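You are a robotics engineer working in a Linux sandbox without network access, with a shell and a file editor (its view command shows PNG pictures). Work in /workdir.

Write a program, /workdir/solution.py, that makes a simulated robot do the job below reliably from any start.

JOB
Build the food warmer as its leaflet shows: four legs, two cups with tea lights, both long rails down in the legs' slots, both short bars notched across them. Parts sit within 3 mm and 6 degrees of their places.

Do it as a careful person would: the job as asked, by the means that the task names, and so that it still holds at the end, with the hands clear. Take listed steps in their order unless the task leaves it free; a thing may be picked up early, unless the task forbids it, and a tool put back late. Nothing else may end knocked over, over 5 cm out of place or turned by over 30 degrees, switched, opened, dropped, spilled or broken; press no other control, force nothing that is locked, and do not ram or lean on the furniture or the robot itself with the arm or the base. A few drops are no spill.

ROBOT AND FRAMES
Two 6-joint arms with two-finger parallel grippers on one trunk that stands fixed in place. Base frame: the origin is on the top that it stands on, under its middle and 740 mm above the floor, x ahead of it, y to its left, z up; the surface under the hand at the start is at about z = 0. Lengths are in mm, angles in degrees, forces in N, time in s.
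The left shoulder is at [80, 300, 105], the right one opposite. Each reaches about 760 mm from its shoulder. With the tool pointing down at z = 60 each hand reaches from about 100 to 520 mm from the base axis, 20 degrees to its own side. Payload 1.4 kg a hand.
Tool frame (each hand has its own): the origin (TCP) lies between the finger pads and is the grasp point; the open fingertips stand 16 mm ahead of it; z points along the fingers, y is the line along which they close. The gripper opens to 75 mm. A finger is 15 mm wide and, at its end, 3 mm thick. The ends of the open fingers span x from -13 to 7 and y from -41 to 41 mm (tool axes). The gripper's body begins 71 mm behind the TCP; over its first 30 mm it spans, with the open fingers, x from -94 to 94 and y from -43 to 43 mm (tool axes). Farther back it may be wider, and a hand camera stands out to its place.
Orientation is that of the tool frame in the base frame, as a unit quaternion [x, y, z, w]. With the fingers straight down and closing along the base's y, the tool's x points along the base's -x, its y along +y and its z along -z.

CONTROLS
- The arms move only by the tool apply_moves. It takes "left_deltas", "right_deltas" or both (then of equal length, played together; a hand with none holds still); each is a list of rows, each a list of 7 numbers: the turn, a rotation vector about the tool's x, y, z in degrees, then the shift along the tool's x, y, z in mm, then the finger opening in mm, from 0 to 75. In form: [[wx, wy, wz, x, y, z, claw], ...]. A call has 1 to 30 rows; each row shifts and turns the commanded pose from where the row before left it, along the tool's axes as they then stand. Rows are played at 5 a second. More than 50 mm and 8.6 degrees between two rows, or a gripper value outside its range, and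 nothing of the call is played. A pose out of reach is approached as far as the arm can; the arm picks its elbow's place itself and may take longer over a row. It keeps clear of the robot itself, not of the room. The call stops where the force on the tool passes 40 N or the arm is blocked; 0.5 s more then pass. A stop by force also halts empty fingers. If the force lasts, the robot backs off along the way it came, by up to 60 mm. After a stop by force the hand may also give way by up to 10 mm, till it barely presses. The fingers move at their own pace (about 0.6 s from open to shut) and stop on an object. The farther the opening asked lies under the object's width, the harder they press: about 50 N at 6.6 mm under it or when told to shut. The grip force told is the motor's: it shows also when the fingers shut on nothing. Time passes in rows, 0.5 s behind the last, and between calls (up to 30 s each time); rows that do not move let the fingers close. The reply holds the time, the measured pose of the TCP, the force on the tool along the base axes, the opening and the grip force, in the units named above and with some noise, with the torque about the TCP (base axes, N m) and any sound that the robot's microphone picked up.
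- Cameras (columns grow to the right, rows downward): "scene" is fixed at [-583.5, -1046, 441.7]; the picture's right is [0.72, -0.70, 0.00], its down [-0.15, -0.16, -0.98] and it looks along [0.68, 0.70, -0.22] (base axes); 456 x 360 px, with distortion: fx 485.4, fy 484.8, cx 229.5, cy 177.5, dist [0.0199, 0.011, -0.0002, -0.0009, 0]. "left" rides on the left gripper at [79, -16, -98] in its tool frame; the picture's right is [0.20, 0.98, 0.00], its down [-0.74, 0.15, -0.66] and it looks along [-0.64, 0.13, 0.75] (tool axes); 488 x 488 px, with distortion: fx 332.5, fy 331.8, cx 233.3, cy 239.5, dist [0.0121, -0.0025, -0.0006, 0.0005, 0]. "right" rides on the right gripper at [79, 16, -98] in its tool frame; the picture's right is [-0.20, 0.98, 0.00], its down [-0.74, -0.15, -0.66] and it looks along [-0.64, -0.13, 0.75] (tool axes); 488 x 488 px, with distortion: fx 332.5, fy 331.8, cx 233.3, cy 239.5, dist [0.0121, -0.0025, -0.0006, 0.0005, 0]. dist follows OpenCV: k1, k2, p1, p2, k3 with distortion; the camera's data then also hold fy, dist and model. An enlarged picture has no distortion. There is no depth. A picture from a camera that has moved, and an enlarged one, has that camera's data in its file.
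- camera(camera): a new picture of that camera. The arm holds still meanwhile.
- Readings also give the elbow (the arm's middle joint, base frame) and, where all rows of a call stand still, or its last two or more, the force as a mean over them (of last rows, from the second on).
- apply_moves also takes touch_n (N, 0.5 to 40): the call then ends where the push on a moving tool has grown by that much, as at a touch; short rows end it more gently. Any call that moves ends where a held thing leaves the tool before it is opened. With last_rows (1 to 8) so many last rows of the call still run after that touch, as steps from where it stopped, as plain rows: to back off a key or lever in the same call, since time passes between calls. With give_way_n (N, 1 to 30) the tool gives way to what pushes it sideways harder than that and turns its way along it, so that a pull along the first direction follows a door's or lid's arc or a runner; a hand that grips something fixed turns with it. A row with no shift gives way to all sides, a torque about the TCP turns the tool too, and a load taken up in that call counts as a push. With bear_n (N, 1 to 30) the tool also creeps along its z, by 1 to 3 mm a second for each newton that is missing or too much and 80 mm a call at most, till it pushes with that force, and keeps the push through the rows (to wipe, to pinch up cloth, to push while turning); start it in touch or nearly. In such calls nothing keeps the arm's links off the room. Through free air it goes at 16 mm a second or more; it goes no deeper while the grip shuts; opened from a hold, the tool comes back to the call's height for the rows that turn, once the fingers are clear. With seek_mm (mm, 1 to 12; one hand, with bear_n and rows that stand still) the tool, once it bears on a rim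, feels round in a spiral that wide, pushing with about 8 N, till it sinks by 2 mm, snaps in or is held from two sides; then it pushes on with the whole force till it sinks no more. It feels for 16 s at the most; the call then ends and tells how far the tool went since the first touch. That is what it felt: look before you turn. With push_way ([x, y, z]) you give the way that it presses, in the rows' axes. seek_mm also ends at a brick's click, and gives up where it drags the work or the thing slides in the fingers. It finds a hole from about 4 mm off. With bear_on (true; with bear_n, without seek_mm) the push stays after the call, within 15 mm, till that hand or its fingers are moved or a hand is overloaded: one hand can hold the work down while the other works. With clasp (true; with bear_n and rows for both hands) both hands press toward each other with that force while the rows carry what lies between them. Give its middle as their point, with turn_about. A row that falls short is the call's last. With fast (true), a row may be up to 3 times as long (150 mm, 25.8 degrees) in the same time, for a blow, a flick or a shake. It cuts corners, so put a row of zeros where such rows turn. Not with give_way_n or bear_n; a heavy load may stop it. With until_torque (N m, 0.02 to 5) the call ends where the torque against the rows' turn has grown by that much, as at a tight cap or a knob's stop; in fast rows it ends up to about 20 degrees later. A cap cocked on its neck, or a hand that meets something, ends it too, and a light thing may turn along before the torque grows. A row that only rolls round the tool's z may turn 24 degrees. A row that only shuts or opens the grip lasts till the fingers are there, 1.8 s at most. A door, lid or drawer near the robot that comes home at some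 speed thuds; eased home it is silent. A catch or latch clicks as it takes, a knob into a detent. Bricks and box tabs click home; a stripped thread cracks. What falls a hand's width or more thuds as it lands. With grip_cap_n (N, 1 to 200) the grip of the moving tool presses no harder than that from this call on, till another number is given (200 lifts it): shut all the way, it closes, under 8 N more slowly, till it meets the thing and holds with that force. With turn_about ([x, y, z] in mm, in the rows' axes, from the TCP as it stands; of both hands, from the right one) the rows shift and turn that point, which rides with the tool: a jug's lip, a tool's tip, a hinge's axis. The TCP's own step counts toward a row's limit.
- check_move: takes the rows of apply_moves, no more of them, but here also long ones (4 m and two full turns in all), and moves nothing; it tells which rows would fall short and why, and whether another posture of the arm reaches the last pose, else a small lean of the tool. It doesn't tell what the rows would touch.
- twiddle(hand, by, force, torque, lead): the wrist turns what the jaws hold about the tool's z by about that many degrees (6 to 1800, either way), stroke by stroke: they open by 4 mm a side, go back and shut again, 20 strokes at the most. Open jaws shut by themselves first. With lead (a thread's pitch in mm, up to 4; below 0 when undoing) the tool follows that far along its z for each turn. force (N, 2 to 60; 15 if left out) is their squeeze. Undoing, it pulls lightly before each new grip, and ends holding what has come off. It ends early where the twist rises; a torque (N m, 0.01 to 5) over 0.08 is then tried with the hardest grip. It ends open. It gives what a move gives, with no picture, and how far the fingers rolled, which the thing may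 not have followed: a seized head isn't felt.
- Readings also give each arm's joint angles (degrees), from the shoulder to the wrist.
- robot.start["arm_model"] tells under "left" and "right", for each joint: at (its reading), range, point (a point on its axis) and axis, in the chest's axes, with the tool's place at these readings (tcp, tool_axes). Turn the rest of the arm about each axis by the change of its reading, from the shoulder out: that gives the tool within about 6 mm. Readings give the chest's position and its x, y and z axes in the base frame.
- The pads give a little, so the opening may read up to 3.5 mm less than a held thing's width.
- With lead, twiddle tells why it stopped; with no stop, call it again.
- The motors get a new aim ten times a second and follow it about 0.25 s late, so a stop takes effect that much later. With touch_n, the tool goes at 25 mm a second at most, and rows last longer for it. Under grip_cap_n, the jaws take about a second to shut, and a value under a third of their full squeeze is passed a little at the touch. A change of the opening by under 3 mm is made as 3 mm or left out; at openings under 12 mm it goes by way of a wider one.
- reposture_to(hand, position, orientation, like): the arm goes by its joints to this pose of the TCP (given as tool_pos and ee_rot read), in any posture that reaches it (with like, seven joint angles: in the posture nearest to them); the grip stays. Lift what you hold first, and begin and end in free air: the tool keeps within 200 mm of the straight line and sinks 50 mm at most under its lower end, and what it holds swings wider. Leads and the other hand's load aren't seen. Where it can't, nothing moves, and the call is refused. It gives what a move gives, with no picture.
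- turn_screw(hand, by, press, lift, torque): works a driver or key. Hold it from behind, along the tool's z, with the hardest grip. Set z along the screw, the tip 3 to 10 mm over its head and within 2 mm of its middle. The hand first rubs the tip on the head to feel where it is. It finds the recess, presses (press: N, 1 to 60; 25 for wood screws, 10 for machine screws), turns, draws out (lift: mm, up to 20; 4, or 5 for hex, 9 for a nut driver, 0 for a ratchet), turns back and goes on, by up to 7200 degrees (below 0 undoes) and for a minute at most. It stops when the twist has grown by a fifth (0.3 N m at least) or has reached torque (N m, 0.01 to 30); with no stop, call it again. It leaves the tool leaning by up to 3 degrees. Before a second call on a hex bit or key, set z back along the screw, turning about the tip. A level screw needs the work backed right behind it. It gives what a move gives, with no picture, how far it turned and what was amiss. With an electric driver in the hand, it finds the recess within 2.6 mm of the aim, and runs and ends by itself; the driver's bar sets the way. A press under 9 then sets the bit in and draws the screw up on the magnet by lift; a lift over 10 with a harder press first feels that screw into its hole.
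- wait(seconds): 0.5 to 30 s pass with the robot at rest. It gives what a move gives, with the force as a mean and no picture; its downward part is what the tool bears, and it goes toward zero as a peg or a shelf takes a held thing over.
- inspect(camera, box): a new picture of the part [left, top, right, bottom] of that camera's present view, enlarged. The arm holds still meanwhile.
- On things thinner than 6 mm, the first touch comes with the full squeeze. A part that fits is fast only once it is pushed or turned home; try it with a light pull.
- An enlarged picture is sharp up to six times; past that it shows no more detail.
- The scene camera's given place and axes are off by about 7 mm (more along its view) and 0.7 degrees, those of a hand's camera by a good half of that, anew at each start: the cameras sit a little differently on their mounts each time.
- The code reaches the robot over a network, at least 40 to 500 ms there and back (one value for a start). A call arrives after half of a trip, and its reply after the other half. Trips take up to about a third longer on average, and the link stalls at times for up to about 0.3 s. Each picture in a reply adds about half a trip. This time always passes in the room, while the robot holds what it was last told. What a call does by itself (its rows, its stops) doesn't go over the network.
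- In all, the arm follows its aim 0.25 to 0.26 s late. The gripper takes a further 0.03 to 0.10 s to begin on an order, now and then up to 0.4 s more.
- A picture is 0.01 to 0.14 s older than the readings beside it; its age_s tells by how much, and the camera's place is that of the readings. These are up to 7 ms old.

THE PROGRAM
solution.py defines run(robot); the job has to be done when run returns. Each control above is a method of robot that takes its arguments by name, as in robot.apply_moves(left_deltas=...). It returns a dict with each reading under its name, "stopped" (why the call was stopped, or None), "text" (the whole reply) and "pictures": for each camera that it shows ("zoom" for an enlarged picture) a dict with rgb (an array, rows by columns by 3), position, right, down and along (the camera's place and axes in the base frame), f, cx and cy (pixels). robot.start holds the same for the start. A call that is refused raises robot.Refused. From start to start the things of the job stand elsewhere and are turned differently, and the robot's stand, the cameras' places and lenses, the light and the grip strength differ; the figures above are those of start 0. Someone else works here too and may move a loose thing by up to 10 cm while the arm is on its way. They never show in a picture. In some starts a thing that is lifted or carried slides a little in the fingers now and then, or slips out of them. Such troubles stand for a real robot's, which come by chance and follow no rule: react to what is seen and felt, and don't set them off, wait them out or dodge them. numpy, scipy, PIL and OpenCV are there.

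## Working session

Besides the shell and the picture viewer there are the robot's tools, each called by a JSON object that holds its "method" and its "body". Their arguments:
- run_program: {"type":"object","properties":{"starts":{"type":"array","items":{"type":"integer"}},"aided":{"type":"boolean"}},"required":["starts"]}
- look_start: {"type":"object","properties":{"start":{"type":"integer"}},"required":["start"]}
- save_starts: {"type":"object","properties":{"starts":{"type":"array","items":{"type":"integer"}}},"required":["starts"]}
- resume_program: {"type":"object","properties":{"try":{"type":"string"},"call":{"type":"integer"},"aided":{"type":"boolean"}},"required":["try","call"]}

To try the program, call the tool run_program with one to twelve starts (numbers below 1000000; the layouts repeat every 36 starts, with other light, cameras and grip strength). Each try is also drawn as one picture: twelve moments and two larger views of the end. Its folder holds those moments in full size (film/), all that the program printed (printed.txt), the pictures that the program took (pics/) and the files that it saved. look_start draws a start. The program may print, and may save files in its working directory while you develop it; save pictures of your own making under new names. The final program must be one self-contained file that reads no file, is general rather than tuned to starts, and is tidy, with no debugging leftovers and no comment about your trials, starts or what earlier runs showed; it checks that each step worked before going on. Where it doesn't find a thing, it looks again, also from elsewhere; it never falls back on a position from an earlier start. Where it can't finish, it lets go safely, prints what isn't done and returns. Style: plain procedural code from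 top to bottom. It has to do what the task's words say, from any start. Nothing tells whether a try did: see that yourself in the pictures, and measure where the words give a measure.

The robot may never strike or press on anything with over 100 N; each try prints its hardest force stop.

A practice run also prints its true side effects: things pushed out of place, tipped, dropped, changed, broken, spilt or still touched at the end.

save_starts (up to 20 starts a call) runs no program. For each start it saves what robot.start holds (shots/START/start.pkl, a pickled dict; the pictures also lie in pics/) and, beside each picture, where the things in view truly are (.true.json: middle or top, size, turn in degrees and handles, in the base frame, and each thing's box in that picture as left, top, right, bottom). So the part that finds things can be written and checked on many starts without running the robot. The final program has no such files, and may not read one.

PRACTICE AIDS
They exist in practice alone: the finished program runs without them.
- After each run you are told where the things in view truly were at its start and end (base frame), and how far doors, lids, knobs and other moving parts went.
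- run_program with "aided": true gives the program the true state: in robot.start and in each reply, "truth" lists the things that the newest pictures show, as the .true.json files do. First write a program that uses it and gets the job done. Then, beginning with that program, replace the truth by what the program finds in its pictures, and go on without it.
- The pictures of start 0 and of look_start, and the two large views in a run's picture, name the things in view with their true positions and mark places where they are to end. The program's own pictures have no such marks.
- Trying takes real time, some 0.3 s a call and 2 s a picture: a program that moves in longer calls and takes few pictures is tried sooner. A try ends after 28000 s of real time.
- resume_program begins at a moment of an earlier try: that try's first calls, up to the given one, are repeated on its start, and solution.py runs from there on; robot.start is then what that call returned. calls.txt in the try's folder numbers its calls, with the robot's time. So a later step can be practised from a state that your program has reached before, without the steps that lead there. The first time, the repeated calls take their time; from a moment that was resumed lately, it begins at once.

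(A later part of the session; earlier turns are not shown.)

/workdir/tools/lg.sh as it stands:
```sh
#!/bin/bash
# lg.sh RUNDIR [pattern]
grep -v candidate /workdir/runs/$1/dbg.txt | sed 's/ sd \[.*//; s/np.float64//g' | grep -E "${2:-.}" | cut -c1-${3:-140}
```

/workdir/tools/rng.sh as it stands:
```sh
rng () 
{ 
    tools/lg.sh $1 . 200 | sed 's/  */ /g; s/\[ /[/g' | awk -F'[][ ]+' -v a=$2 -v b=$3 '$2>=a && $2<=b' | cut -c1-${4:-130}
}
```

```bash
cd /workdir; cat src/a_geometry.py src/d_arm.py; cat tools/dbg.py
```

```text
"""Builds the food warmer: cups, tea lights, legs, rails and bars, in the order of its leaflet.

Poses are 4 x 4 matrices in the base frame, in mm and degrees. Parts are found by their colour and
measured by fitting their edges to the hand cameras' pictures. A part's frame lies in the middle of its
underside, with x along its length or its slot.
"""
import itertools

import cv2
import numpy as np
from numpy.linalg import inv, norm
from scipy.spatial import ConvexHull, cKDTree
from scipy.spatial.transform import Rotation

SIDE = {"left": 1, "right": -1}
OTHER = {"left": "right", "right": "left"}
CORNERS = ((1, 1), (-1, 1), (-1, -1), (1, -1))
state = {}


# ---------------------------------------------------------------- poses and solids

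def turn(axis, degrees):
    """A turn about axis 0, 1 or 2. Like shift, it also takes arrays."""
    angle = np.radians(degrees)
    i, j = (axis + 1) % 3, (axis + 2) % 3
    pose = np.tile(np.eye(4), np.shape(angle) + (1, 1))
    pose[..., i, i] = pose[..., j, j] = np.cos(angle)
    pose[..., j, i] = np.sin(angle)
    pose[..., i, j] = -np.sin(angle)
    return pose


def shift(x, y, z):
    pose = np.tile(np.eye(4), np.broadcast(x, y, z).shape + (1, 1))
    pose[..., 0, 3], pose[..., 1, 3], pose[..., 2, 3] = x, y, z
    return pose


def twist(step):
    """The pose for a shift and a rotation vector, six numbers in all."""
    step = np.asarray(step, float)
    pose = shift(step[..., 0], step[..., 1], step[..., 2])
    pose[..., :3, :3] = Rotation.from_rotvec(np.radians(step[..., 3:])).as_matrix()
    return pose


def untwist(pose):
    return np.concatenate([pose[..., :3, 3], np.degrees(Rotation.from_matrix(pose[..., :3, :3]).as_rotvec())], -1)


def at(pose, points):
    """Points given in the frame of a pose (or of each of many), seen from outside."""
    points = np.asarray(points, float)
    if pose.ndim == 2:
        return points @ pose[:3, :3].T + pose[:3, 3]
    return points @ pose[..., :3, :3].swapaxes(-1, -2) + pose[..., None, :3, 3]


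def unit(vectors):
    return vectors / np.maximum(norm(vectors, axis=-1, keepdims=True), 1e-9)


def yaw_of(pose):
    return np.degrees(np.arctan2(pose[1, 0], pose[0, 0]))


def tilt_of(pose):
    return np.degrees(np.arccos(np.clip(pose[2, 2], -1, 1)))


def carry_over(pose):
    """Takes a small twist from the frame of the pose into the outer frame."""
    axes = pose[:3, :3]
    return np.block([[axes, np.radians(np.cross(pose[:3, 3], axes.T).T)], [np.zeros((3, 3)), axes]])


def doubt(deviations, frame=np.eye(4)):
    """The covariance of a twist that has these deviations in the given frame."""
    carry = carry_over(frame)
    return carry @ np.diag(np.square(deviations)) @ carry.T


def narrower(first, second):
    """What is left of two independent doubts."""
    return inv(inv(first + 1e-6 * np.eye(6)) + inv(second + 1e-6 * np.eye(6)))


def box(low, high):
    """A solid is convex and is kept as its corners and its planes (normal, distance)."""
    low, high = np.minimum(low, high), np.maximum(low, high)
    corners = np.array(list(itertools.product(*zip(low, high))), float)
    return corners, np.c_[np.r_[np.eye(3), -np.eye(3)], np.r_[high, -low]]


def hull(corners):
    planes = np.unique(ConvexHull(corners).equations.round(4), axis=0)
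    return np.array(corners, float), planes * [1, 1, 1, -1]


def rim(radius, z, count, centre=(0, 0)):
    angle = np.arange(count) * 2 * np.pi / count
    return np.c_[centre[0] + radius * np.cos(angle), centre[1] + radius * np.sin(angle), np.full(count, z)]


def drum(radius, low, high, centre=(0, 0), count=16):
    return hull(np.r_[rim(radius, low, count, centre), rim(radius, high, count, centre)])


def placed(solids, pose):
    moved = []
    for corners, planes in solids:
        normals = planes[:, :3] @ pose[:3, :3].T
        moved.append((at(pose, corners), np.c_[normals, planes[:, 3] + normals @ pose[:3, 3]]))
    return moved


def hidden(points, eye, solids, grow):
    """Which of the points lie behind a solid as seen from the eye."""
    result = np.zeros(len(points), bool)
    for _, planes in solids:
        rate = (points - eye) @ planes[:, :3].T
        rate[np.abs(rate) < 1e-9] = 1e-9
        cut = (planes[:, 3] + grow - planes[:, :3] @ eye) / rate
        result |= np.where(rate < 0, cut, 0).max(1) < np.where(rate > 0, cut, 1).min(1).clip(max=1)
    return result


# ---------------------------------------------------------------- the arms

UPPER_ARM, FOREARM, FOREARM_ANGLE = 264, np.hypot(245, 60), np.arctan2(60, 245)
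FLANGE_TO_TOOL = turn(1, 90) @ shift(44, 0, 166.3)
LOWEST, HIGHEST = np.array([-140, -87, -65, -87.5, -87.5, -117.5]), np.array([140, 117, 84, 87.5, 87.5, 117.5])
TOOL_DOWN = turn(1, 180)


def links(hand, joints):
    """The frames of elbow, wrist, hand root and tool at these joint angles."""
    q = np.moveaxis(joints, -1, 0)
    elbow = shift(60, 300 * SIDE[hand], 105) @ turn(2, q[0]) @ shift(20, 0, 0) @ turn(1, q[1]) @ shift(0, 0, UPPER_ARM)
    wrist = elbow @ turn(1, q[2]) @ shift(245, 0, 60)
    root = wrist @ turn(1, q[3]) @ shift(74, 0, 0)
    return elbow, wrist, root, root @ turn(2, q[4]) @ turn(0, q[5]) @ FLANGE_TO_TOOL


def forward(hand, joints):
    return links(hand, joints)[3]


def inverse(hand, pose):
    """The joint angles for a pose of the tool, or for each of many. A stretched elbow is past its limit."""
    flange = shift(-60, -300 * SIDE[hand], -105) @ pose @ inv(FLANGE_TO_TOOL)
    swing = np.arctan2(flange[..., 1, 3], flange[..., 0, 3])
    flange = turn(2, -np.degrees(swing)) @ flange
    side = np.arcsin(np.clip(flange[..., 1, 0], -1, 1))
    pitch = np.arctan2(-flange[..., 2, 0], flange[..., 0, 0])
    roll = np.arctan2(-flange[..., 1, 2], flange[..., 1, 1])
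    out, up = flange[..., 0, 3] - 20 - 74 * np.cos(pitch), flange[..., 2, 3] + 74 * np.sin(pitch)
    bend = np.arccos(np.clip((out ** 2 + up ** 2 - UPPER_ARM ** 2 - FOREARM ** 2) / (2 * UPPER_ARM * FOREARM), -1, 1))
    shoulder = np.arctan2(out, up) - np.arctan2(FOREARM * np.sin(bend), UPPER_ARM + FOREARM * np.cos(bend))
    elbow = bend + FOREARM_ANGLE - np.pi / 2
    return np.degrees(np.stack([swing, shoulder, elbow, pitch - shoulder - elbow, side, roll], -1))


def joint_room(joints):
    """How many degrees the nearest joint limit is away. The elbow's limit lies short of the stretch."""
    return np.minimum(joints - LOWEST, HIGHEST - joints).min(-1)


# ---------------------------------------------------------------- readings and calibration

BACKLASH = np.array([0.16, 0.03, 0.03, 0.07, 0.1, 0.1])
DRAG, SAG = np.array([0.5, 1.4, 1.1, 1.2, 1.05, 0.75]), np.array([0, -0.3, -0.25, 0, 0, 0])
LOAD_SAG = {kind: np.array([0, -1, -1, -1, 0, 0]) * sag for kind, sag in dict(cup=0, light=0, leg=0.45, rail=0.65, bar=0.45).items()}
ARM_DOUBT = [4, 4, 2, 0.6, 0.6, 0.01] + [1.5] * 6 + [0.7] * 3 + [0.2] * 3


def track(hand, pose):
    """Keeps the joint angles for a reading of the tool's pose, and the play that their change has taken up."""
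    joints = inverse(hand, pose)
    play_left = state["play"][hand] - joints + state["joints"].get(hand, joints)
    state["joints"][hand], state["play"][hand] = joints, play_left.clip(-BACKLASH, BACKLASH)


def angles(hand):
    """The joint readings, corrected for the play that has been taken up."""
    return state["joints"][hand] + state["play"][hand]


def note(reply):
    """Keeps the readings of a reply."""
    for hand in SIDE:
        pose = shift(*reply[hand + "_tool_pos"])
        pose[:3, :3] = Rotation.from_quat(reply[hand + "_ee_rot"]).as_matrix()
        track(hand, pose)
        state["opening"][hand] = reply[hand + "_opening"]
    dbg.noted(reply)  #DBG
    return reply


def camera_pose(picture):
    pose = shift(*picture["position"])
    pose[:3, :3] = Rotation.from_matrix(np.c_[picture["right"], picture["down"], picture["along"]]).as_matrix()
    return pose


def arm_errors(hand, errors=None):
    """How an arm's foot, joints and tool lie off their readings, out of the vector of all that is calibrated."""
    errors = state["errors"] if errors is None else errors
    foot, offsets, tool = np.split(errors[:18] if hand == "left" else errors[18:36], 3)
    origin = shift(60, 300 * SIDE[hand], 0)
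    return origin @ twist(foot) @ inv(origin), offsets, twist(tool)


def true_pose(hand, joints=None, errors=None):
    """Where the tool truly is at these readings, or now."""
    foot, offsets, tool = arm_errors(hand, errors)
    return foot @ forward(hand, (angles(hand) if joints is None else joints) + offsets) @ tool


def readings_for(hand, pose):
    """What the joints read when the tool truly is at this pose."""
    foot, offsets, tool = arm_errors(hand)
    return inverse(hand, inv(foot) @ pose @ inv(tool)) - offsets


def base_pose(errors=None):
    x, y, yaw = (state["errors"] if errors is None else errors)[36:]
    return shift(x, y, 0) @ turn(2, yaw)


def begin(robot):
    state.clear()
    state.update(robot=robot, random=np.random.default_rng(0), parts=[], fixtures=[], racks=[], held={}, last_seen={},
                 given_up=[], adrift=set(), joints={}, opening={}, errors=np.zeros(39), doubts=np.diag(np.square(ARM_DOUBT * 2 + [0] * 3)))
    for name, value in dict(play=np.zeros(6), sag=SAG, drag=DRAG, claw=75.0).items():
        state[name] = dict.fromkeys(SIDE, value)
    note(robot.start)
    mounts = {hand: inv(true_pose(hand)) @ camera_pose(robot.start["pictures"][hand]) for hand in SIDE}
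    state.update(aim=dict(state["joints"]), mount=dict(mounts), given_mount=mounts)


def photo(hand):
    return make_view(state["robot"].camera(camera=hand)["pictures"][hand], hand)


def close_up(view, points, margin=12):
    """An enlarged picture of the part of a view that holds these points."""
    size = view["rgb"].shape[0]
    uv = pixels(view, np.asarray(points, float)).clip(0, size)
    half = np.clip(np.ptp(uv, axis=0).max() / 2 + margin, size / 10, size / 2 - 1)
    middle = ((uv.min(0) + uv.max(0)) / 2).clip(half + 0.5, size - half - 0.5)
    reply = state["robot"].inspect(camera=view["hand"], box=np.r_[middle - half, middle + half].round(1).tolist())
    return make_view(reply["pictures"]["zoom"], view["hand"])


def calibrate_mount(hand, views):
    """Finds where a hand's camera sits from how it sees the fingers against the brightest backgrounds."""
    views = sorted(views, key=lambda view: -np.percentile(view["rgb"][150:300], 35))[:5]
    tool, mount = views[0]["tool"], state["mount"][hand]
    views = [dict(view, pose=tool @ mount, gripper=[]) for view in views]
    seen, _, share = fit(views, finger_shape(views[0]["opening"]), [tool], doubt((3.5, 3.5, 3.5, 0.3, 0.3, 0.3), mount))
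    if share > 0.4:
        state["mount"][hand] = inv(seen) @ tool @ mount


def base_sighting(view, errors):
    return inv(true_pose(view["hand"], view["joints"], errors) @ state["mount"][view["hand"]]) @ base_pose(errors)


def sighting_model(view, errors):
    """Where the base should be in the camera's frame, and how that changes with each calibrated number."""
    expected = base_sighting(view, errors)
    changed = np.array([base_sighting(view, errors + 0.01 * row) for row in np.eye(39)])
    return expected, untwist(inv(expected) @ changed).T / 0.01


def play_doubt(view, pose):
    """What the play in the joints leaves open about a thing at this pose."""
    return doubt((0.6, 0.6, 0.6, 0.2, 0.2, 0.2), inv(pose) @ view["tool"])


def base_doubt(view):
    slopes = sighting_model(view, state["errors"])[1]
    return slopes @ state["doubts"] @ slopes.T + play_doubt(view, base_pose())


def learn_from_base(view, seen, covariance):
    """One step of an iterated Kalman filter for the arm's errors and the base's place."""
    measured, noise = inv(view["pose"]) @ seen, 4 * covariance + play_doubt(view, seen)
    before = errors = state["errors"]
    for _ in range(3):
        expected, slopes = sighting_model(view, errors)
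        gain = state["doubts"] @ slopes.T @ inv(slopes @ state["doubts"] @ slopes.T + noise)
        errors = before + gain @ (untwist(inv(expected) @ measured) + slopes @ (errors - before))
    state.update(errors=errors, doubts=state["doubts"] - gain @ slopes @ state["doubts"])
import numpy as np, cv2, pickle, os, time
np.set_printoptions(precision=2,suppress=True,linewidth=170)
G={}; LOG=[]; N=[0]; T0=time.time(); CALLS=[0]; SAVE=[True]
def attach(g): G.clear(); G['g']=g
def say(*a):
    s=' '.join(('%.2f'%x if isinstance(x,(float,np.floating)) else str(x)) for x in a)
    if SAVE[0]:
        with open('dbg.txt','a') as f: f.write('[%3d %4.0fs] %s\n'%(CALLS[0],time.time()-T0,s))
    else: print(s)
def noted(r):
    st=G['g']['state']
    if 'aim' in st:
        LOG.append(dict(call=CALLS[0],aim={k:np.array(v) for k,v in st['aim'].items()},q=dict(st['joints']),r={k:v for k,v in r.items() if k not in('pictures','arm_model','truth')}))
def overlay(v,shape,pose,bl,im=None,col=(0,255,0),step=5):
    g=G['g']
    if im is None: im=v['rgb'][:,:,::-1].copy()
    P,D=g['edge_points'](v,shape,pose,bl,step)
    for u in g['pixels'](v,g['at'](pose,P)): cv2.circle(im,(int(u[0]*16),int(u[1]*16)),8,col,-1,cv2.LINE_AA,4)
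    return im
def fitted(views,shape,res,blockers,guess,cov=None):
    g=G['g']; N[0]+=1; kind=([k for k,s in g['SHAPES'].items() if s is shape]+['warmer' if len(shape[0])>100 else 'fingers'])[0]
    say('fit',N[0],kind,'share',res[2],'off',g['untwist'](np.linalg.inv(guess)@res[0]),'sd',np.sqrt(np.diag(res[1])))
    if not SAVE[0]: return
    os.makedirs('fits',exist_ok=True)
    for i,(v,b) in enumerate(zip(views,blockers)):
        im=overlay(v,shape,res[0],b); cv2.putText(im,'%d %s %.2f'%(N[0],kind,res[2]),(4,482),0,0.5,(0,255,255),1)
        cv2.imwrite('fits/%03d_%d_%s.jpg'%(N[0],i,kind),im,[1,88])
    pickle.dump(dict(views=[pack(v) for v in views],kind=kind,shape=shape,res=res,blockers=blockers,guess=guess,cov=cov),open('fits/%03d.pkl'%N[0],'wb'))
def pack(v):
    d={k:x for k,x in v.items() if k not in('image','maps','rgb','labels')}; d['png']=cv2.imencode('.png',v['rgb'])[1]; return d
def unpack(d):
    v=dict(d); v['rgb']=cv2.imdecode(d['png'],1); return v
class Wrap:
    def __init__(s,r): s.r=r; s.start=r.start; s.Refused=r.Refused; s.truth=r.start.get('truth'); seen_truth(s.truth)
    def __getattr__(s,k):
        f=getattr(s.r,k)
        def call(**kw):
            CALLS[0]+=1
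            r=forced(f,kw) if k=='apply_moves' and HAZARD[0] else f(**kw)
            if 'truth' in r and r.get('pictures'): s.truth=r['truth']; seen_truth(s.truth)
            return r
        return call
def save(): pickle.dump(dict(log=LOG,led=LED),open('log.pkl','wb'))

LED=[]; TRUTH=[]
def led(hand,path,moving,way,free):
    st=G['g']['state']; LED.append(dict(call=CALLS[0],hand=hand,start=path[0],end=path[-1],n=len(path),moving=moving,way=way,free=free,aim=st['aim'][hand],q=st['joints'][hand],play=st['play'][hand],sag=st['sag'][hand],drag=st['drag'][hand]))
def kind_of(t): return t['name'].split()[-1] if 'rack' not in t['name'] else t['name']
NOW=[]
def seen_truth(T):
    NOW[:]=NOW[-12:]+[T or []]
    for t in T or []:
        TRUTH[:]=[o for o in TRUTH if not(o['name']==t['name'] and np.linalg.norm(np.subtract(o['centre'],t['centre']))<3)]+[t]
def off(kind,P):
    g=G['g']; T=[t for t in TRUTH if kind_of(t)==kind]; m=g['middle'](kind,P)
    if not T: return '%s %s y%.0f t%.0f'%(kind,m.round(),g['yaw_of'](P),g['tilt_of'](P))
    t=min(T,key=lambda t:np.linalg.norm(m-t['centre']))
    return '%s(%.0f,%.0f) e%s y%.0f t%.0f'%(kind,*m[:2],(m-t['centre']).round(),0 if kind in('cup','light') else (g['yaw_of'](P)-t['yaw']+90)%180-90,g['tilt_of'](P))
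def parts():
    g=G['g']; say('PARTS',*[off(p['kind'],g['pose_of'](p)) for p in g['state']['parts']],'base',g['state']['errors'][36:])
def keep(views):
    st=G['g']['state']; say('fixtures',*[np.linalg.inv(b[0])[:3,3] for b in st['fixtures']]); say('errors',st['errors'][:18],st['errors'][18:36])
    if SAVE[0]: pickle.dump(dict(views=[pack(v) for v in views],truth=TRUTH,state={k:v for k,v in st.items() if k not in('robot','reply')}),open('surveyed.pkl','wb'))
def checkpoint():
    st=G['g']['state']
    if not SAVE[0]: return
    os.makedirs('ck',exist_ok=True); say('CK',CALLS[0],'placed',len(G['g']['on_warmer']()),'held',[(h,p['kind']) for h,p in st['held'].items()])
    pickle.dump(dict(state={k:v for k,v in st.items() if k!='robot'},truth=TRUTH,calls=CALLS[0],n=N[0]),open('ck/%04d.pkl'%CALLS[0],'wb'))
def restore(robot,f):
    d=pickle.load(open(f,'rb')); st=G['g']['state']; st.clear(); st.update(d['state'],robot=robot); st.setdefault('given_up',[]); TRUTH[:]=d['truth']; CALLS[0]=d['calls']; N[0]=d['n']
def looked(kind,views):
    st=G['g']['state']
    if SAVE[0]: pickle.dump(dict(kind=kind,views=[pack(v) for v in views],truth=NOW,state={k:v for k,v in st.items() if k not in('robot','reply')}),open('looked_%04d.pkl'%CALLS[0],'wb'))

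HAZARD=[0]; RNG=[None]; DROPS=[0]
def forced(f,kw):
    """practice only: lets a held part go in the middle of a move"""
    st=G['g']['state']
    if RNG[0] is None: RNG[0]=np.random.default_rng(int(abs(st['given_mount']['left'][0,3]+st['errors'][36])*1e4)+CALLS[0])
    for hand,part in st['held'].items():
        rows=kw.get(hand+'_deltas')
        if rows and rows[0][6]==0 and part.get('dropped',0)<1 and DROPS[0]<HAZARD[1]:
            for i,row in enumerate(rows):
                if RNG[0].random()<HAZARD[0]*(0.001+0.0004*np.linalg.norm(row[3:6])):
                    rows=[list(x) for x in rows[:i+2]]; w=min(part['width']+10,75)
                    for x in rows[i:]: x[6]=w
                    rows=(rows+[[0]*6+[w]]+[[0]*7]*4)[-30:] if len(rows)<=25 else None
                    if rows is None: break
                    r=dict(f(**{hand+'_deltas':rows})); r['stopped']='FORCED the held thing left the tool'; DROPS[0]+=1
                    say('DROP',part['kind'],hand,G['g']['pose_of'](part)[:3,3],r[hand+'_tool_pos'])
                    return r
    return f(**kw)
```

```bash
cd /workdir; cat src/c_fit.py src/f_find.py
```

```text
# ---------------------------------------------------------------- fitting a shape to pictures

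def make_view(picture, hand):
    """A picture without distortion, with the gripper that hides part of it."""
    rgb, focal, centre = picture["rgb"], picture["f"], np.array([picture["cx"], picture["cy"]])
    if "dist" in picture:
        lens = np.array([[focal, 0, centre[0]], [0, picture["fy"], centre[1]], [0, 0, 1]])
        ideal = np.array([[focal, 0, centre[0]], [0, focal, centre[1]], [0, 0, 1]])
        maps = cv2.initUndistortRectifyMap(lens, np.array(picture["dist"]), None, ideal, rgb.shape[1::-1], cv2.CV_32FC1)
        rgb = cv2.remap(rgb, *maps, cv2.INTER_CUBIC, borderMode=cv2.BORDER_REPLICATE)
    track(hand, camera_pose(picture) @ inv(state["given_mount"][hand]))
    return locate_view(dict(rgb=rgb, focal=focal, centre=centre, hand=hand, joints=angles(hand), opening=state["opening"][hand]))


def smooth(view):
    return cv2.GaussianBlur(view["rgb"].astype(np.float32) + 12, (0, 0), 0.7)


def locate_view(view):
    """Gives a view its place by the arm's latest calibration."""
    tool = true_pose(view["hand"], view["joints"])
    view.update(tool=tool, pose=tool @ state["mount"][view["hand"]], gripper=placed(finger_shape(view["opening"])[1], tool))
    return view


def pixels(view, points):
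    local = (points - view["pose"][:3, 3]) @ view["pose"][:3, :3]
    return local[..., :2] / np.maximum(local[..., 2:], 1) * view["focal"] + view["centre"]


def in_sight(view, points, blockers, border=4):
    """Which points lie in the picture with no blocker in front of them."""
    uv, eye = pixels(view, points), view["pose"][:3, 3]
    free = ((points - eye) @ view["pose"][:3, 2] > 20) & (uv > border).all(1)
    free &= (uv < np.array(view["rgb"].shape[1::-1]) - 1 - border).all(1)
    free[free] = ~hidden(points[free], eye, blockers, 0.8)
    return free


def edge_points(view, shape, pose, blockers, spacing, border=4):
    """Points on the visible edges of a shape, in its own frame, and the edges' directions there."""
    edges, solids = shape
    eye = at(inv(pose), view["pose"][:3, 3])
    length = norm(pixels(view, at(pose, edges[:, :3])) - pixels(view, at(pose, edges[:, 3:6])), axis=1)
    count = np.clip(length / spacing + np.arange(len(edges)) * 0.618 % 1, 0, 150).astype(int)
    rows = np.repeat(edges, count, 0)
    share = (np.arange(len(rows)) - np.repeat(np.cumsum(count) - count, count) + 0.5) / np.repeat(count, count)
    along = rows[:, 3:6] - rows[:, :3]
    points = rows[:, :3] + along * share[:, None]
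    across = unit(np.cross(along, points - eye))
    facing = (across * rows[:, 7:]).sum(1)
    points += across * np.where(facing < 0, -rows[:, 6], rows[:, 6])[:, None]
    keep = in_sight(view, at(pose, points), blockers, border) & ((np.abs(facing) > 0.7) | ~rows[:, 7:].any(1))
    keep[keep] = ~hidden(points[keep], eye, solids, -0.15)
    return points[keep], unit(along[keep])


def edge_geometry(view, points, along, pose):
    """Where edge points lie in the picture, their normals there, and how far a twist moves them that way."""
    uv = pixels(view, at(pose, points))
    normals = unit(pixels(view, at(pose, points + 0.1 * along)) - uv)[:, ::-1] * (-1, 1)
    in_camera = inv(view["pose"]) @ pose
    local = at(in_camera, points)
    slope = np.c_[normals, -(normals * local[:, :2]).sum(1) / local[:, 2]] * view["focal"] / local[:, 2:]
    slope = slope @ in_camera[:3, :3]
    return uv, normals, np.c_[slope, np.radians(np.cross(points, slope))]


def crowding(uv, points, along):
    """How many of a shape's edges coincide in the picture at each edge point."""
    i, j = cKDTree(uv).query_pairs(2.4, output_type="ndarray").T
    other_edge = norm(np.cross(points[i] - points[j], along[i]), axis=1) > 1
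    return 1 + np.bincount(np.r_[i[other_edge], j[other_edge]], minlength=len(uv))


def edges_across(view, uv, normals, reach):
    """The offsets and strengths of the picture's edges along each normal."""
    steps = np.arange(-reach - 1, reach + 1.01, 0.5)
    colours = 0
    for aside in (-1.5, 0, 1.5):
        spots = (uv + aside * normals[:, ::-1] * (1, -1))[:, None] + steps[:, None] * normals[:, None]
        colours += cv2.remap(view["image"], spots.astype(np.float32), None, cv2.INTER_CUBIC,
                             borderMode=cv2.BORDER_REPLICATE) / 3
    change = (colours[:, 2:] - colours[:, :-2]) / colours[:, 1:-1]
    contrast = np.sqrt(change.mean(2) ** 2 + 9 * change.var(2))
    linear = contrast * colours.mean(2)[:, 1:-1] ** 2
    before, here, after = linear[:, :-2], linear[:, 1:-1], linear[:, 2:]
    peak, contrast = (here > before) & (here >= after), contrast[:, 1:-1]
    offsets = steps[2:-2] + 0.25 * (before - after) / np.minimum(before - 2 * here + after, -1e-9) * peak
    return offsets, peak * contrast ** 2 / (contrast ** 2 + 0.03 ** 2) * np.minimum(contrast / 0.15 + 0.4, 1)


def edge_maps(view, spread):
    """For each of twelve directions, how much of an edge there is within so many pixels."""
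    maps = view["maps"]
    if not maps:
        logs = np.log(view["image"])
        logs = logs + 2 * (logs - logs.mean(2, keepdims=True))
        dx, dy = cv2.Sobel(logs, cv2.CV_32F, 1, 0) / 8, cv2.Sobel(logs, cv2.CV_32F, 0, 1) / 8
        cos, sin = (cv2.GaussianBlur(m.mean(2), (0, 0), 1) for m in (dx * dx - dy * dy, 2 * dx * dy))
        size = np.hypot(cos, sin) + 1e-9
        strength = size / (size + 0.025 ** 2) * np.minimum(1.3 * size / cv2.dilate(size, np.ones((5, 5))), 1)
        match = (np.maximum(cos * np.cos(a) + sin * np.sin(a), 0) / size for a in np.arange(12) * np.pi / 6)
        maps[0] = [(255 * strength * np.square(m * m)).astype(np.uint8) for m in match]
    if spread not in maps:
        disc = cv2.getStructuringElement(cv2.MORPH_ELLIPSE, (2 * spread + 1,) * 2)
        wide = [cv2.GaussianBlur(cv2.dilate(m, disc), (0, 0), 0.5 + spread / 2) for m in maps[0]]
        maps[spread] = np.pad(wide, ((0, 0), (1, 1), (1, 1)), constant_values=38)
    return maps[spread]


def search(view, shape, guess, covariance, blockers, keep):
    """The few poses within the given doubt at which the shape's edges best meet the picture's."""
    random = np.random.default_rng(0)
    points, along = edge_points(view, shape, guess, blockers, 5, -10)
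    if len(points) < 8:
        return [guess]
    chosen = random.permutation(len(points))[:160]
    points = points[chosen]
    uv, normals, _ = edge_geometry(view, points, along[chosen], guess)
    direction = np.round(np.arctan2(normals[:, 1], normals[:, 0]) * 12 / np.pi).astype(int) % 12
    variances, axes = np.linalg.eigh(covariance)
    scale = (axes * np.sqrt(variances.clip(0))).T

    def project(trials):
        return pixels(view, at(guess @ twist(trials @ scale), points))

    def score(trials, spread):
        maps = edge_maps(view, spread)
        spots = np.rint(project(trials) + 1).astype(int).clip(0, np.array(maps.shape[:0:-1]) - 1)
        return maps[direction, spots[..., 1], spots[..., 0]].mean(1) / 255 - 0.004 * (trials ** 2).sum(1)

    motion = (project(0.01 * np.eye(6)) - uv).reshape(6, -1) / 0.01
    metric = motion @ motion.T / len(points)
    trials = random.normal(size=(2500, 6)) * np.linspace(0, 2, 2500)[:, None] ** 0.4
    for spread in [s for s in (12, 6, 3, 1) if s < max(0.6 * np.sqrt(np.trace(metric)), 2)]:
        stride = np.linalg.cholesky(inv(metric / (0.6 * spread) ** 2 + 4 * np.eye(6))).T
        trials = trials[np.argsort(-score(trials, spread))[:30]]
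        for size in (1, 1, 1, 0.5, 0.5):
            near = trials[:, None] + size * random.normal(size=(30, 24, 6)) @ stride
            near[:, 0] = trials
            scores = score(near.reshape(-1, 6), spread).reshape(30, -1)
            trials = near[np.arange(30), scores.argmax(1)]
    best = []
    for trial in trials[np.argsort(-scores.max(1))]:
        if all((trial - other) @ metric @ (trial - other) > 4 for other in best):
            best.append(trial)
    return [guess @ twist(trial @ scale) for trial in best[:keep]]


def refine(views, shape, pose, guess, covariance, blockers, widths=(4, 2.5, 1.5, 1, 0.7)):
    """Draws a pose onto the pictures' edges. Gives its merit, the pose, its covariance and the share of edges found."""
    prior = inv(covariance + 1e-6 * np.eye(6))
    for width in widths:
        found = []
        for view, solids in zip(views, blockers):
            points, along = edge_points(view, shape, pose, solids, 4)
            if len(points) > 2:
                uv, normals, slopes = edge_geometry(view, points, along, pose)
                found.append((slopes, crowding(uv, points, along), *edges_across(view, uv, normals, int(3 * width + 1))))
        if not found:
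            return -30, guess, covariance, 0
        slopes, crowds, offsets, strengths = (np.concatenate(column) for column in zip(*found))
        step, off_guess = np.zeros(6), untwist(inv(guess) @ pose)
        for _ in range(6):
            votes = strengths * np.exp(-0.5 * ((offsets - (slopes @ step)[:, None]) / width) ** 2)
            weight = 1 / (votes.sum(1) + 0.25) / (2 * width) ** 2 / crowds
            information = slopes.T @ (slopes * (weight * votes.sum(1))[:, None]) + prior
            step = np.linalg.solve(information, slopes.T @ (weight * (votes * offsets).sum(1)) - prior @ off_guess)
        pose = pose @ twist(step)
    merit = ((votes.max(1) - 0.3 - 0.003 * off_guess @ prior @ off_guess) / crowds).sum()
    return merit, pose, inv(information), votes.max(1).sum() / (len(votes) + 10)


def fit(views, shape, guesses, covariance, others=()):
    """The best pose of a shape near one of the guesses, its covariance, and the share of its edges that were found.
    The views are of one scene, the widest first, and each narrows the search for the next."""
    views = [dict(view, image=smooth(view), maps={}) for view in views]
    blockers = [view["gripper"] + list(others) for view in views]
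    results = [(0, guess, covariance / 25, 0, guess) for guess in guesses]
    for count, view in enumerate(views):
        results = [refine(views[:count + 1], shape, start, guess, covariance, blockers) + (guess,)
                   for _, pose, spread, _, guess in results
                   for start in search(view, shape, pose, narrower(25 * spread, 2 * covariance), blockers[count], 1 + 4 // len(results))]
        results = sorted(results, key=lambda result: -result[0])[:2]
    dbg.fitted(views, shape, results[0][1:4], blockers, results[0][4], covariance)  #DBG
    return results[0][1:4]


# ---------------------------------------------------------------- finding things

UNSEEN, WOOD, SEAM, DARK, GREY, WHITE, RED, COPPER, BRASS = range(9)
GRID, GRID_SHAPE = np.array([[0, 2, -100], [2, 0, -580], [0, 0, 1.0]]), (385, 700)
HALF_TURN = turn(2, np.array([0, 180]))
FLAT = list(HALF_TURN @ shift(0, 12, 3) @ turn(0, 90))
LYING = [half @ shift(-44, 0, 9) @ turn(1, 90) @ turn(2, roll) for half in HALF_TURN for roll in (0, 90)]

# The ways a thing may rest: its colours, the heights at which they show, the half length and width of that
# patch, how far it may lean, and the poses that look alike from above.
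RESTS = dict(
    base=[((DARK, GREY), (13,), 112, 80, 0.1, [np.eye(4)])],
    cup=[((RED,), (4, 16), 21, 21, 1, [np.eye(4)])],
    light=[((WHITE,), (24,), 17, 17, 1, [np.eye(4)])],
    leg=[((BRASS,), (36, 56, 76), 9, 9, 1, list(shift(0, 0, 7) @ turn(2, np.arange(0, 180, 30)))),
         ((BRASS,), (12,), 44, 9, 3, LYING)],
    rail=[((GREY, WHITE), (27,), 112, 4, 1.5, [shift(0, 0, 4)]), ((GREY, WHITE), (6,), 112, 12, 10, FLAT)],
    bar=[((COPPER,), (14, 26), 80, 4, 1.5, [shift(0, 0, 4)]), ((COPPER,), (6,), 80, 12, 10, FLAT)])
# For a part that lies any way: its colours, its half length and width, and its turns about its middle when it lies along x.
TUMBLED = [turn(2, yaw) @ turn(0, tilt) for tilt in range(0, 181, 45) for yaw in range(0, 360 if tilt % 180 else 1, 60)]
ROLLED = list(turn(0, np.arange(0, 360, 45)))
STRAY = dict(cup=((RED,), 20, 20, TUMBLED), light=((GREY, WHITE), 16, 16, TUMBLED),
             leg=((BRASS,), 44, 10, [roll @ turn(1, end) for roll in ROLLED[:4] for end in (90, -90)]),
             rail=((GREY, WHITE), 112, 12, ROLLED), bar=((COPPER,), 80, 12, ROLLED))


def paint(labels, view, corners, label):
    """Gives one label to all pixels that a convex solid covers or nearly covers."""
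    corners = corners[at(inv(view["pose"]), corners)[:, 2] > 5]
    if len(corners) > 2:
        outline = cv2.convexHull(pixels(view, corners).clip(-9000, 9000).astype(np.int32))
        cv2.fillConvexPoly(labels, outline, label)
        cv2.polylines(labels, [outline], True, label, 9)


def colour_labels(view):
    """Names the colour of each pixel, judged against the wood of the table."""
    logs = np.log(smooth(view))
    red, blue, light = logs[..., 0] - logs[..., 1], logs[..., 2] - logs[..., 1], logs.mean(2)
    wood = (np.abs(red + blue / 2 - 0.02) < 0.1) & (np.abs(blue + 0.31) < 0.13)
    if wood.sum() < 2000:
        return np.zeros(wood.shape, np.uint8)
    blue = blue - np.median(blue[wood])
    red = red - np.median(red[wood]) + blue / 2
    share = cv2.blur(wood.astype(np.float32), (91, 91))
    light = light - (cv2.blur(light * wood, (91, 91)) + 0.02 * np.median(light[wood])) / (share + 0.02)
    rough = cv2.morphologyEx(cv2.blur(light, (3, 3)), cv2.MORPH_GRADIENT, np.ones((5, 5))) > 0.13
    labels = np.select([(red > 0.3) & (blue > -0.07), (red > 0.14) & (blue <= -0.07), blue < -0.24,
                        (blue > 0.15) & (light < -0.45), (blue > 0.15) & (light > 0.3), blue > 0.15, rough],
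                       [RED, COPPER, BRASS, DARK, WHITE, GREY, SEAM], WOOD).astype(np.uint8)
    v, u = np.indices(labels.shape)
    rays = unit(np.dstack([u - view["centre"][0], v - view["centre"][1], np.full(u.shape, view["focal"])]))
    labels[rays @ view["pose"][2, :3] > -0.5] = UNSEEN
    shoulder, elbow = (60, 300 * SIDE[view["hand"]], 0), links(view["hand"], view["joints"])[0]
    arm = [rim(48, 0, 12) + shoulder, rim(55, 150, 12) + shoulder, at(elbow, rim(45, -100, 12))]
    for corners in [corners for corners, _ in view["gripper"]] + [np.r_[arm[0], arm[1]], np.r_[arm[1], arm[2]]]:
        paint(labels, view, corners, UNSEEN)
    return labels


def from_above(views, colours, heights):
    """A map of the table: in what share of the views each spot has these colours at these heights."""
    hits, looks = np.zeros(GRID_SHAPE, np.float32), np.zeros(GRID_SHAPE, np.float32)
    for view, z in itertools.product(views, heights):
        if "labels" not in view:
            view["labels"] = colour_labels(view)
        lens = np.array([[view["focal"], 0, view["centre"][0]], [0, view["focal"], view["centre"][1]], [0, 0, 1]])
        to_picture = lens @ (inv(view["pose"]) @ shift(0, 0, z))[:3, [0, 1, 3]] @ GRID
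        labels = cv2.warpPerspective(view["labels"], to_picture, GRID_SHAPE[::-1], flags=cv2.WARP_INVERSE_MAP)
        hits += np.isin(np.arange(9), colours)[labels]
        looks += labels != UNSEEN
    return hits / (looks + 0.1)


def cell(point):
    return (inv(GRID) @ (point[0], point[1], 1))[:2].astype(int)


def patches(evidence, half_length, half_width):
    """The places and turns at which a patch of this size stands out from what lies around it, with their scores."""
    reach = int(np.hypot(half_length, half_width)) // 2 + 8
    x, y = np.indices((2 * reach + 1,) * 2) * 2.0 - 2 * reach
    best, best_yaw = np.full(GRID_SHAPE, -1, np.float32), np.zeros(GRID_SHAPE)
    for yaw in np.arange(0, 180, 360 / half_length) if half_length > half_width else [0]:
        cos, sin = np.cos(np.radians(yaw)), np.sin(np.radians(yaw))
        outside = np.maximum(np.abs(x * cos + y * sin) - half_length, np.abs(y * cos - x * sin) - half_width)
        inner, ring = outside < 0, (outside > 5) & (outside < 13)
        score = cv2.filter2D(evidence, -1, inner / inner.sum() - 1.3 * ring / ring.sum())
        best_yaw[score > best] = yaw
        best = np.maximum(best, score)
    found = []
    while best[:-15].max() > 0.2 and len(found) < 8:
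        row, column = np.unravel_index(best[:-15].argmax(), GRID_SHAPE)
        pose = shift(*(GRID @ (column, row, 1))[:2], 0) @ turn(2, best_yaw[row, column])
        found.append((best[row, column], pose))
        ends = at(pose, [(half_length - half_width, 0, 0), (half_width - half_length, 0, 0)])
        cv2.line(best, cell(ends[0]), cell(ends[1]), -1, 2 * half_width + 8)
    return found


def middle(kind, pose):
    return at(pose, (0, 0, SIZE[kind][2] / 2))


def best_views(views, kind, pose):
    """The views that show a good deal of a thing, the best first."""
    counts = [len(edge_points(view, SHAPES[kind], pose, view["gripper"], 4)[0]) for view in views]
    return [views[i] for i in np.argsort(counts)[::-1] if counts[i] > max(15, max(counts) / 4)]


def resting_guesses(kind, views):
    """For each patch of a part's colour on the table: its score, the poses that would explain it, and their doubt."""
    found = []
    for colours, heights, half_length, half_width, lean, poses in RESTS[kind]:
        yaw = 2.5 if half_length > half_width else 12 if kind == "leg" else 0.1
        covariance = doubt((5, 4, 4, lean, min(lean, 2), yaw), inv(poses[0]))
        found += [(score - (norm(patch[:2, 3] - base_pose()[:2, 3]) / 900) ** 2, patch @ np.array(poses), covariance)
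                  for score, patch in patches(from_above(views, colours, heights), half_length, half_width)]
    return sorted(found, key=lambda guess: -guess[0])


def stray_guesses(kind, views):
    """The same for a part that may lean or lie on something: lines in space on which the views agree that its colour shows."""
    random, (colours, half_length, half_width, turns) = state["random"], STRAY[kind]
    views = [dict(view, labels=colour_labels(view)) for view in views]
    for view, part in itertools.product(views, of_kind(kind)):
        for corners, _ in placed(SHAPES[kind][1], pose_of(part)):
            paint(view["labels"], view, corners, WOOD)
    evidence = np.array([cv2.blur(from_above(views, colours, (z,)), (3, 3)) for z in range(0, 120, 4)])
    inner = [(x, 0, 0) for x in np.linspace(4 - half_length, half_length - 4, 9)]
    outer = [(x, s * (half_width + 10), 0) for x, _, _ in inner[::2] for s in (1, -1)] + [(s * (half_length + 10), 0, 0) for s in (1, -1)]
    level, row, column = random.choice(np.argwhere(evidence >= min(0.55, evidence.max())), 80000).T
    lines = shift(GRID[0, 2] + 2 * row, GRID[1, 2] + 2 * column, 4 * level) @ turn(2, random.uniform(0, 180, len(row)))
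    lines = lines @ turn(1, random.normal(0, 20, len(row)))
    for size in (6, 4, 3, 2, 1, 0):
        x, y, z = np.moveaxis(at(lines, inner + outer), -1, 0)
        spots = np.rint([z / 4, (x - GRID[0, 2]) / 2, (y - GRID[1, 2]) / 2]).astype(int)
        values = evidence.flat[np.ravel_multi_index(spots, evidence.shape, mode="clip")] * (z > -4)
        scores = values[:, :9].mean(1) - values[:, 9:].mean(1) - z.mean(1) / 600
        order = np.argsort(-scores)
        order = order[np.sort(np.unique(lines[order, :2, 3] // 8, axis=0, return_index=True)[1])[:300]]
        lines, scores = lines[order], scores[order]
        if size:
            steps = random.normal(size=(40, len(lines), 6)) * (1, 1, 1, 0, 60 / half_length, 60 / half_length) * size
            lines = np.r_[lines, (lines @ twist(steps.reshape(-1, 6)).reshape(40, -1, 4, 4)).reshape(-1, 4, 4)]
    found, to_foot = [], shift(0, 0, -SIZE[kind][2] / 2)
    deviations = (5, 5, 5, 18, 18, 0.1) if SIZE[kind][3] else (5, 5, 6, 7, 7, 15) if kind == "leg" else (6, 5, 5, 15, 3, 3)
    for score, line in zip(scores, lines):
        if score > 0.2 and all(norm(line[:2, 3] - middle(kind, guesses[0])[:2]) > 30 for _, guesses, _ in found):
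            line = shift(*line[:3, 3]) if SIZE[kind][3] else line
            found.append((score, line @ np.array(turns) @ to_foot, doubt(deviations, inv(to_foot))))
    return found


def agreed_pose(kind, views, guesses, covariance):
    """The pose near one of the guesses on which the best views agree, and the share of its edges that they show."""
    views, others = best_views(views, kind, guesses[0])[:3], solids_near(middle(kind, guesses[0]))
    results = [(guesses[0], 0)]
    for view in views:
        pose, _, share = fit([view], SHAPES[kind], guesses, covariance, others)
        if share > max(results[-1][1] - 0.1, ENOUGH[kind]):
            alike = doubt((6, 6, 3, 1.5, 1.5, 1.5), inv(pose) @ shift(*middle(kind, pose)))
            shares = [fit([other], SHAPES[kind], [pose], alike, others)[2] for other in views if other is not view]
            results = sorted(results + [(pose, np.mean([share, *shares, max(shares, default=share)]))], key=lambda result: result[1])
    return results[-1]


def find(kind, views, strays):
    """Adds to the list of parts the missing ones of a kind that these views show."""
    candidates, fitted = resting_guesses(kind, views)[:len(PLACES_OF[kind]) + 4], []
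    for score, guesses, covariance in candidates + (stray_guesses(kind, views)[:4] if strays else []):
        if is_new(kind, guesses[0]):
            pose, share = agreed_pose(kind, views, guesses, covariance)
            share -= 0.06 * sum(other == kind and norm(spot - middle(kind, pose)) < 30 for other, spot in state["given_up"])
            dbg.say("candidate", kind, len(guesses), score, middle(kind, guesses[0]), share, dbg.off(kind, pose))  #DBG
            on_base = distance(middle(kind, pose), block(base_pose(), 112, 80, 150)) < 30
            if share > ENOUGH[kind] and -15 < lowest(kind, pose) < (115 if on_base else 35):
                fitted.append((score + 4 * share, pose))
    for _, pose in sorted(fitted, key=lambda result: -result[0]):
        if missing(kind) and is_new(kind, pose):
            state["parts"].append(dict(kind=kind, pose=pose))


def is_new(kind, pose):
    """Whether a part at this pose would be another thing than those that are known."""
    known = [part_block(kind, pose_of(part)) for part in of_kind(kind)] + state["fixtures"]
    return all(distance(middle(kind, pose), other) > 8 for other in known)


def lowest(kind, pose):
    return min(corners[:, 2].min() for corners, _ in placed(SHAPES[kind][1], pose))


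def of_kind(kind):
    return [part for part in state["parts"] if part["kind"] == kind]


def missing(kind):
    return len(PLACES_OF[kind]) - len(of_kind(kind))


def leaflet_blocks(views):
    """Leaflets as obstacles. Each leans back from a long front edge, where the wood ends."""
    paper = [np.roll(from_above(views, (DARK, GREY, WHITE), (z,)), -round(z * 0.35), 0) for z in (0, 60)]
    wood = cv2.dilate(np.roll(from_above(views, (WOOD, SEAM), (0,)), 6, 0), np.ones((13, 1)))
    band = paper[0] * paper[1] * wood
    band[:cell((400, 0))[1]] = 0
    edges = []
    for score, edge_pose in patches(band, 210, 12):
        if score > 0.4 and all(norm(edge_pose[:2, 3] - other[:2, 3]) > 380 for other in edges):
            edges.append(edge_pose @ turn(2, -90))
    return [leaflet_block(edge_pose @ shift(-12, 0, 0)) for edge_pose in edges]


def leaflet_block(edge_pose):
    return block(edge_pose @ turn(1, 35) @ shift(10, 0, 0), 10, 215, 330)
```

View /workdir/pics/m.png

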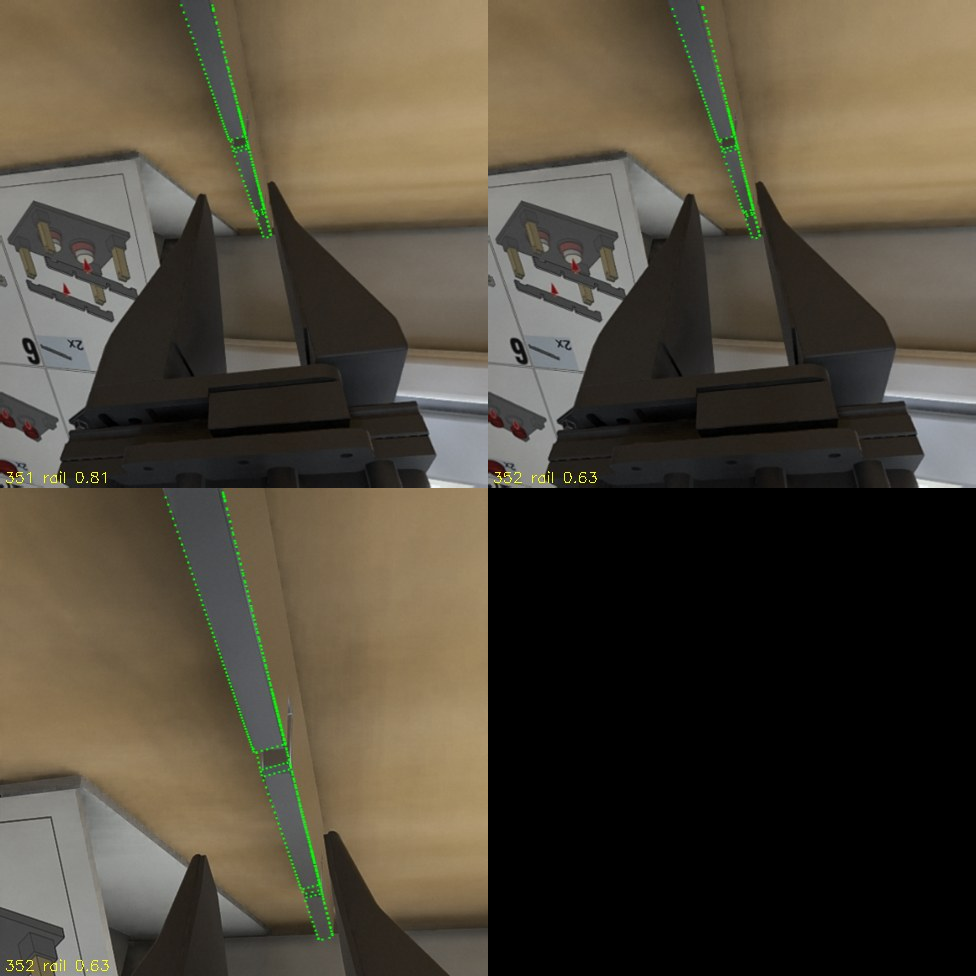

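```bash
cd /workdir; source tools/rng.sh; grep -n "fit 34[6-9]\|fit 35[0-3]" runs/024_start9/dbg.txt | head; ls runs/024_start9 | head -20
```

```text
582:[420  929s] fit 346 warmer share 0.74 off [-0.12  0.01 -1.21  0.09  0.21  0.19] sd [0.05 0.09 0.11 0.07 0.07 0.05]
583:[420  930s] fit 347 rail share 0.77 off [-0.36 -0.27 -0.29  0.59 -0.04 -0.06] sd [0.07 0.12 0.12 0.25 0.07 0.07]
584:[420  932s] fit 348 rail share 0.78 off [-1.2   0.5  -0.71  0.6   0.11  0.16] sd [0.08 0.14 0.15 0.25 0.11 0.11]
589:[422  936s] fit 349 rail share 0.60 off [ 3.57 -5.17 -4.78 -0.91 -1.1  -0.18] sd [2.86 0.27 1.67 0.61 0.54 0.11]
590:[423  938s] fit 350 rail share 0.82 off [ 4.17 -3.3  -1.95 -7.56 -0.79  0.15] sd [0.89 0.04 0.55 0.13 0.18 0.02]
592:[425  941s] fit 351 rail share 0.81 off [ 0.66 -2.81  0.22 -5.58  0.32  0.09] sd [1.11 0.09 0.51 0.27 0.3  0.06]
593:[426  943s] fit 352 rail share 0.63 off [-0.94  0.58  0.88  0.21 -0.1   0.05] sd [0.54 0.03 0.25 0.1  0.12 0.02]
601:[439  959s] fit 353 rail share 0.53 off [ 2.56  2.1   0.2   1.47 -1.09  5.87] sd [2.78 0.13 2.33 0.39 0.78 0.09]
calls.txt
ck
dbg.txt
film
film.png
fits
log.pkl
looked_0538.pkl
pics
printed.txt
solution.py
surveyed.pkl
```

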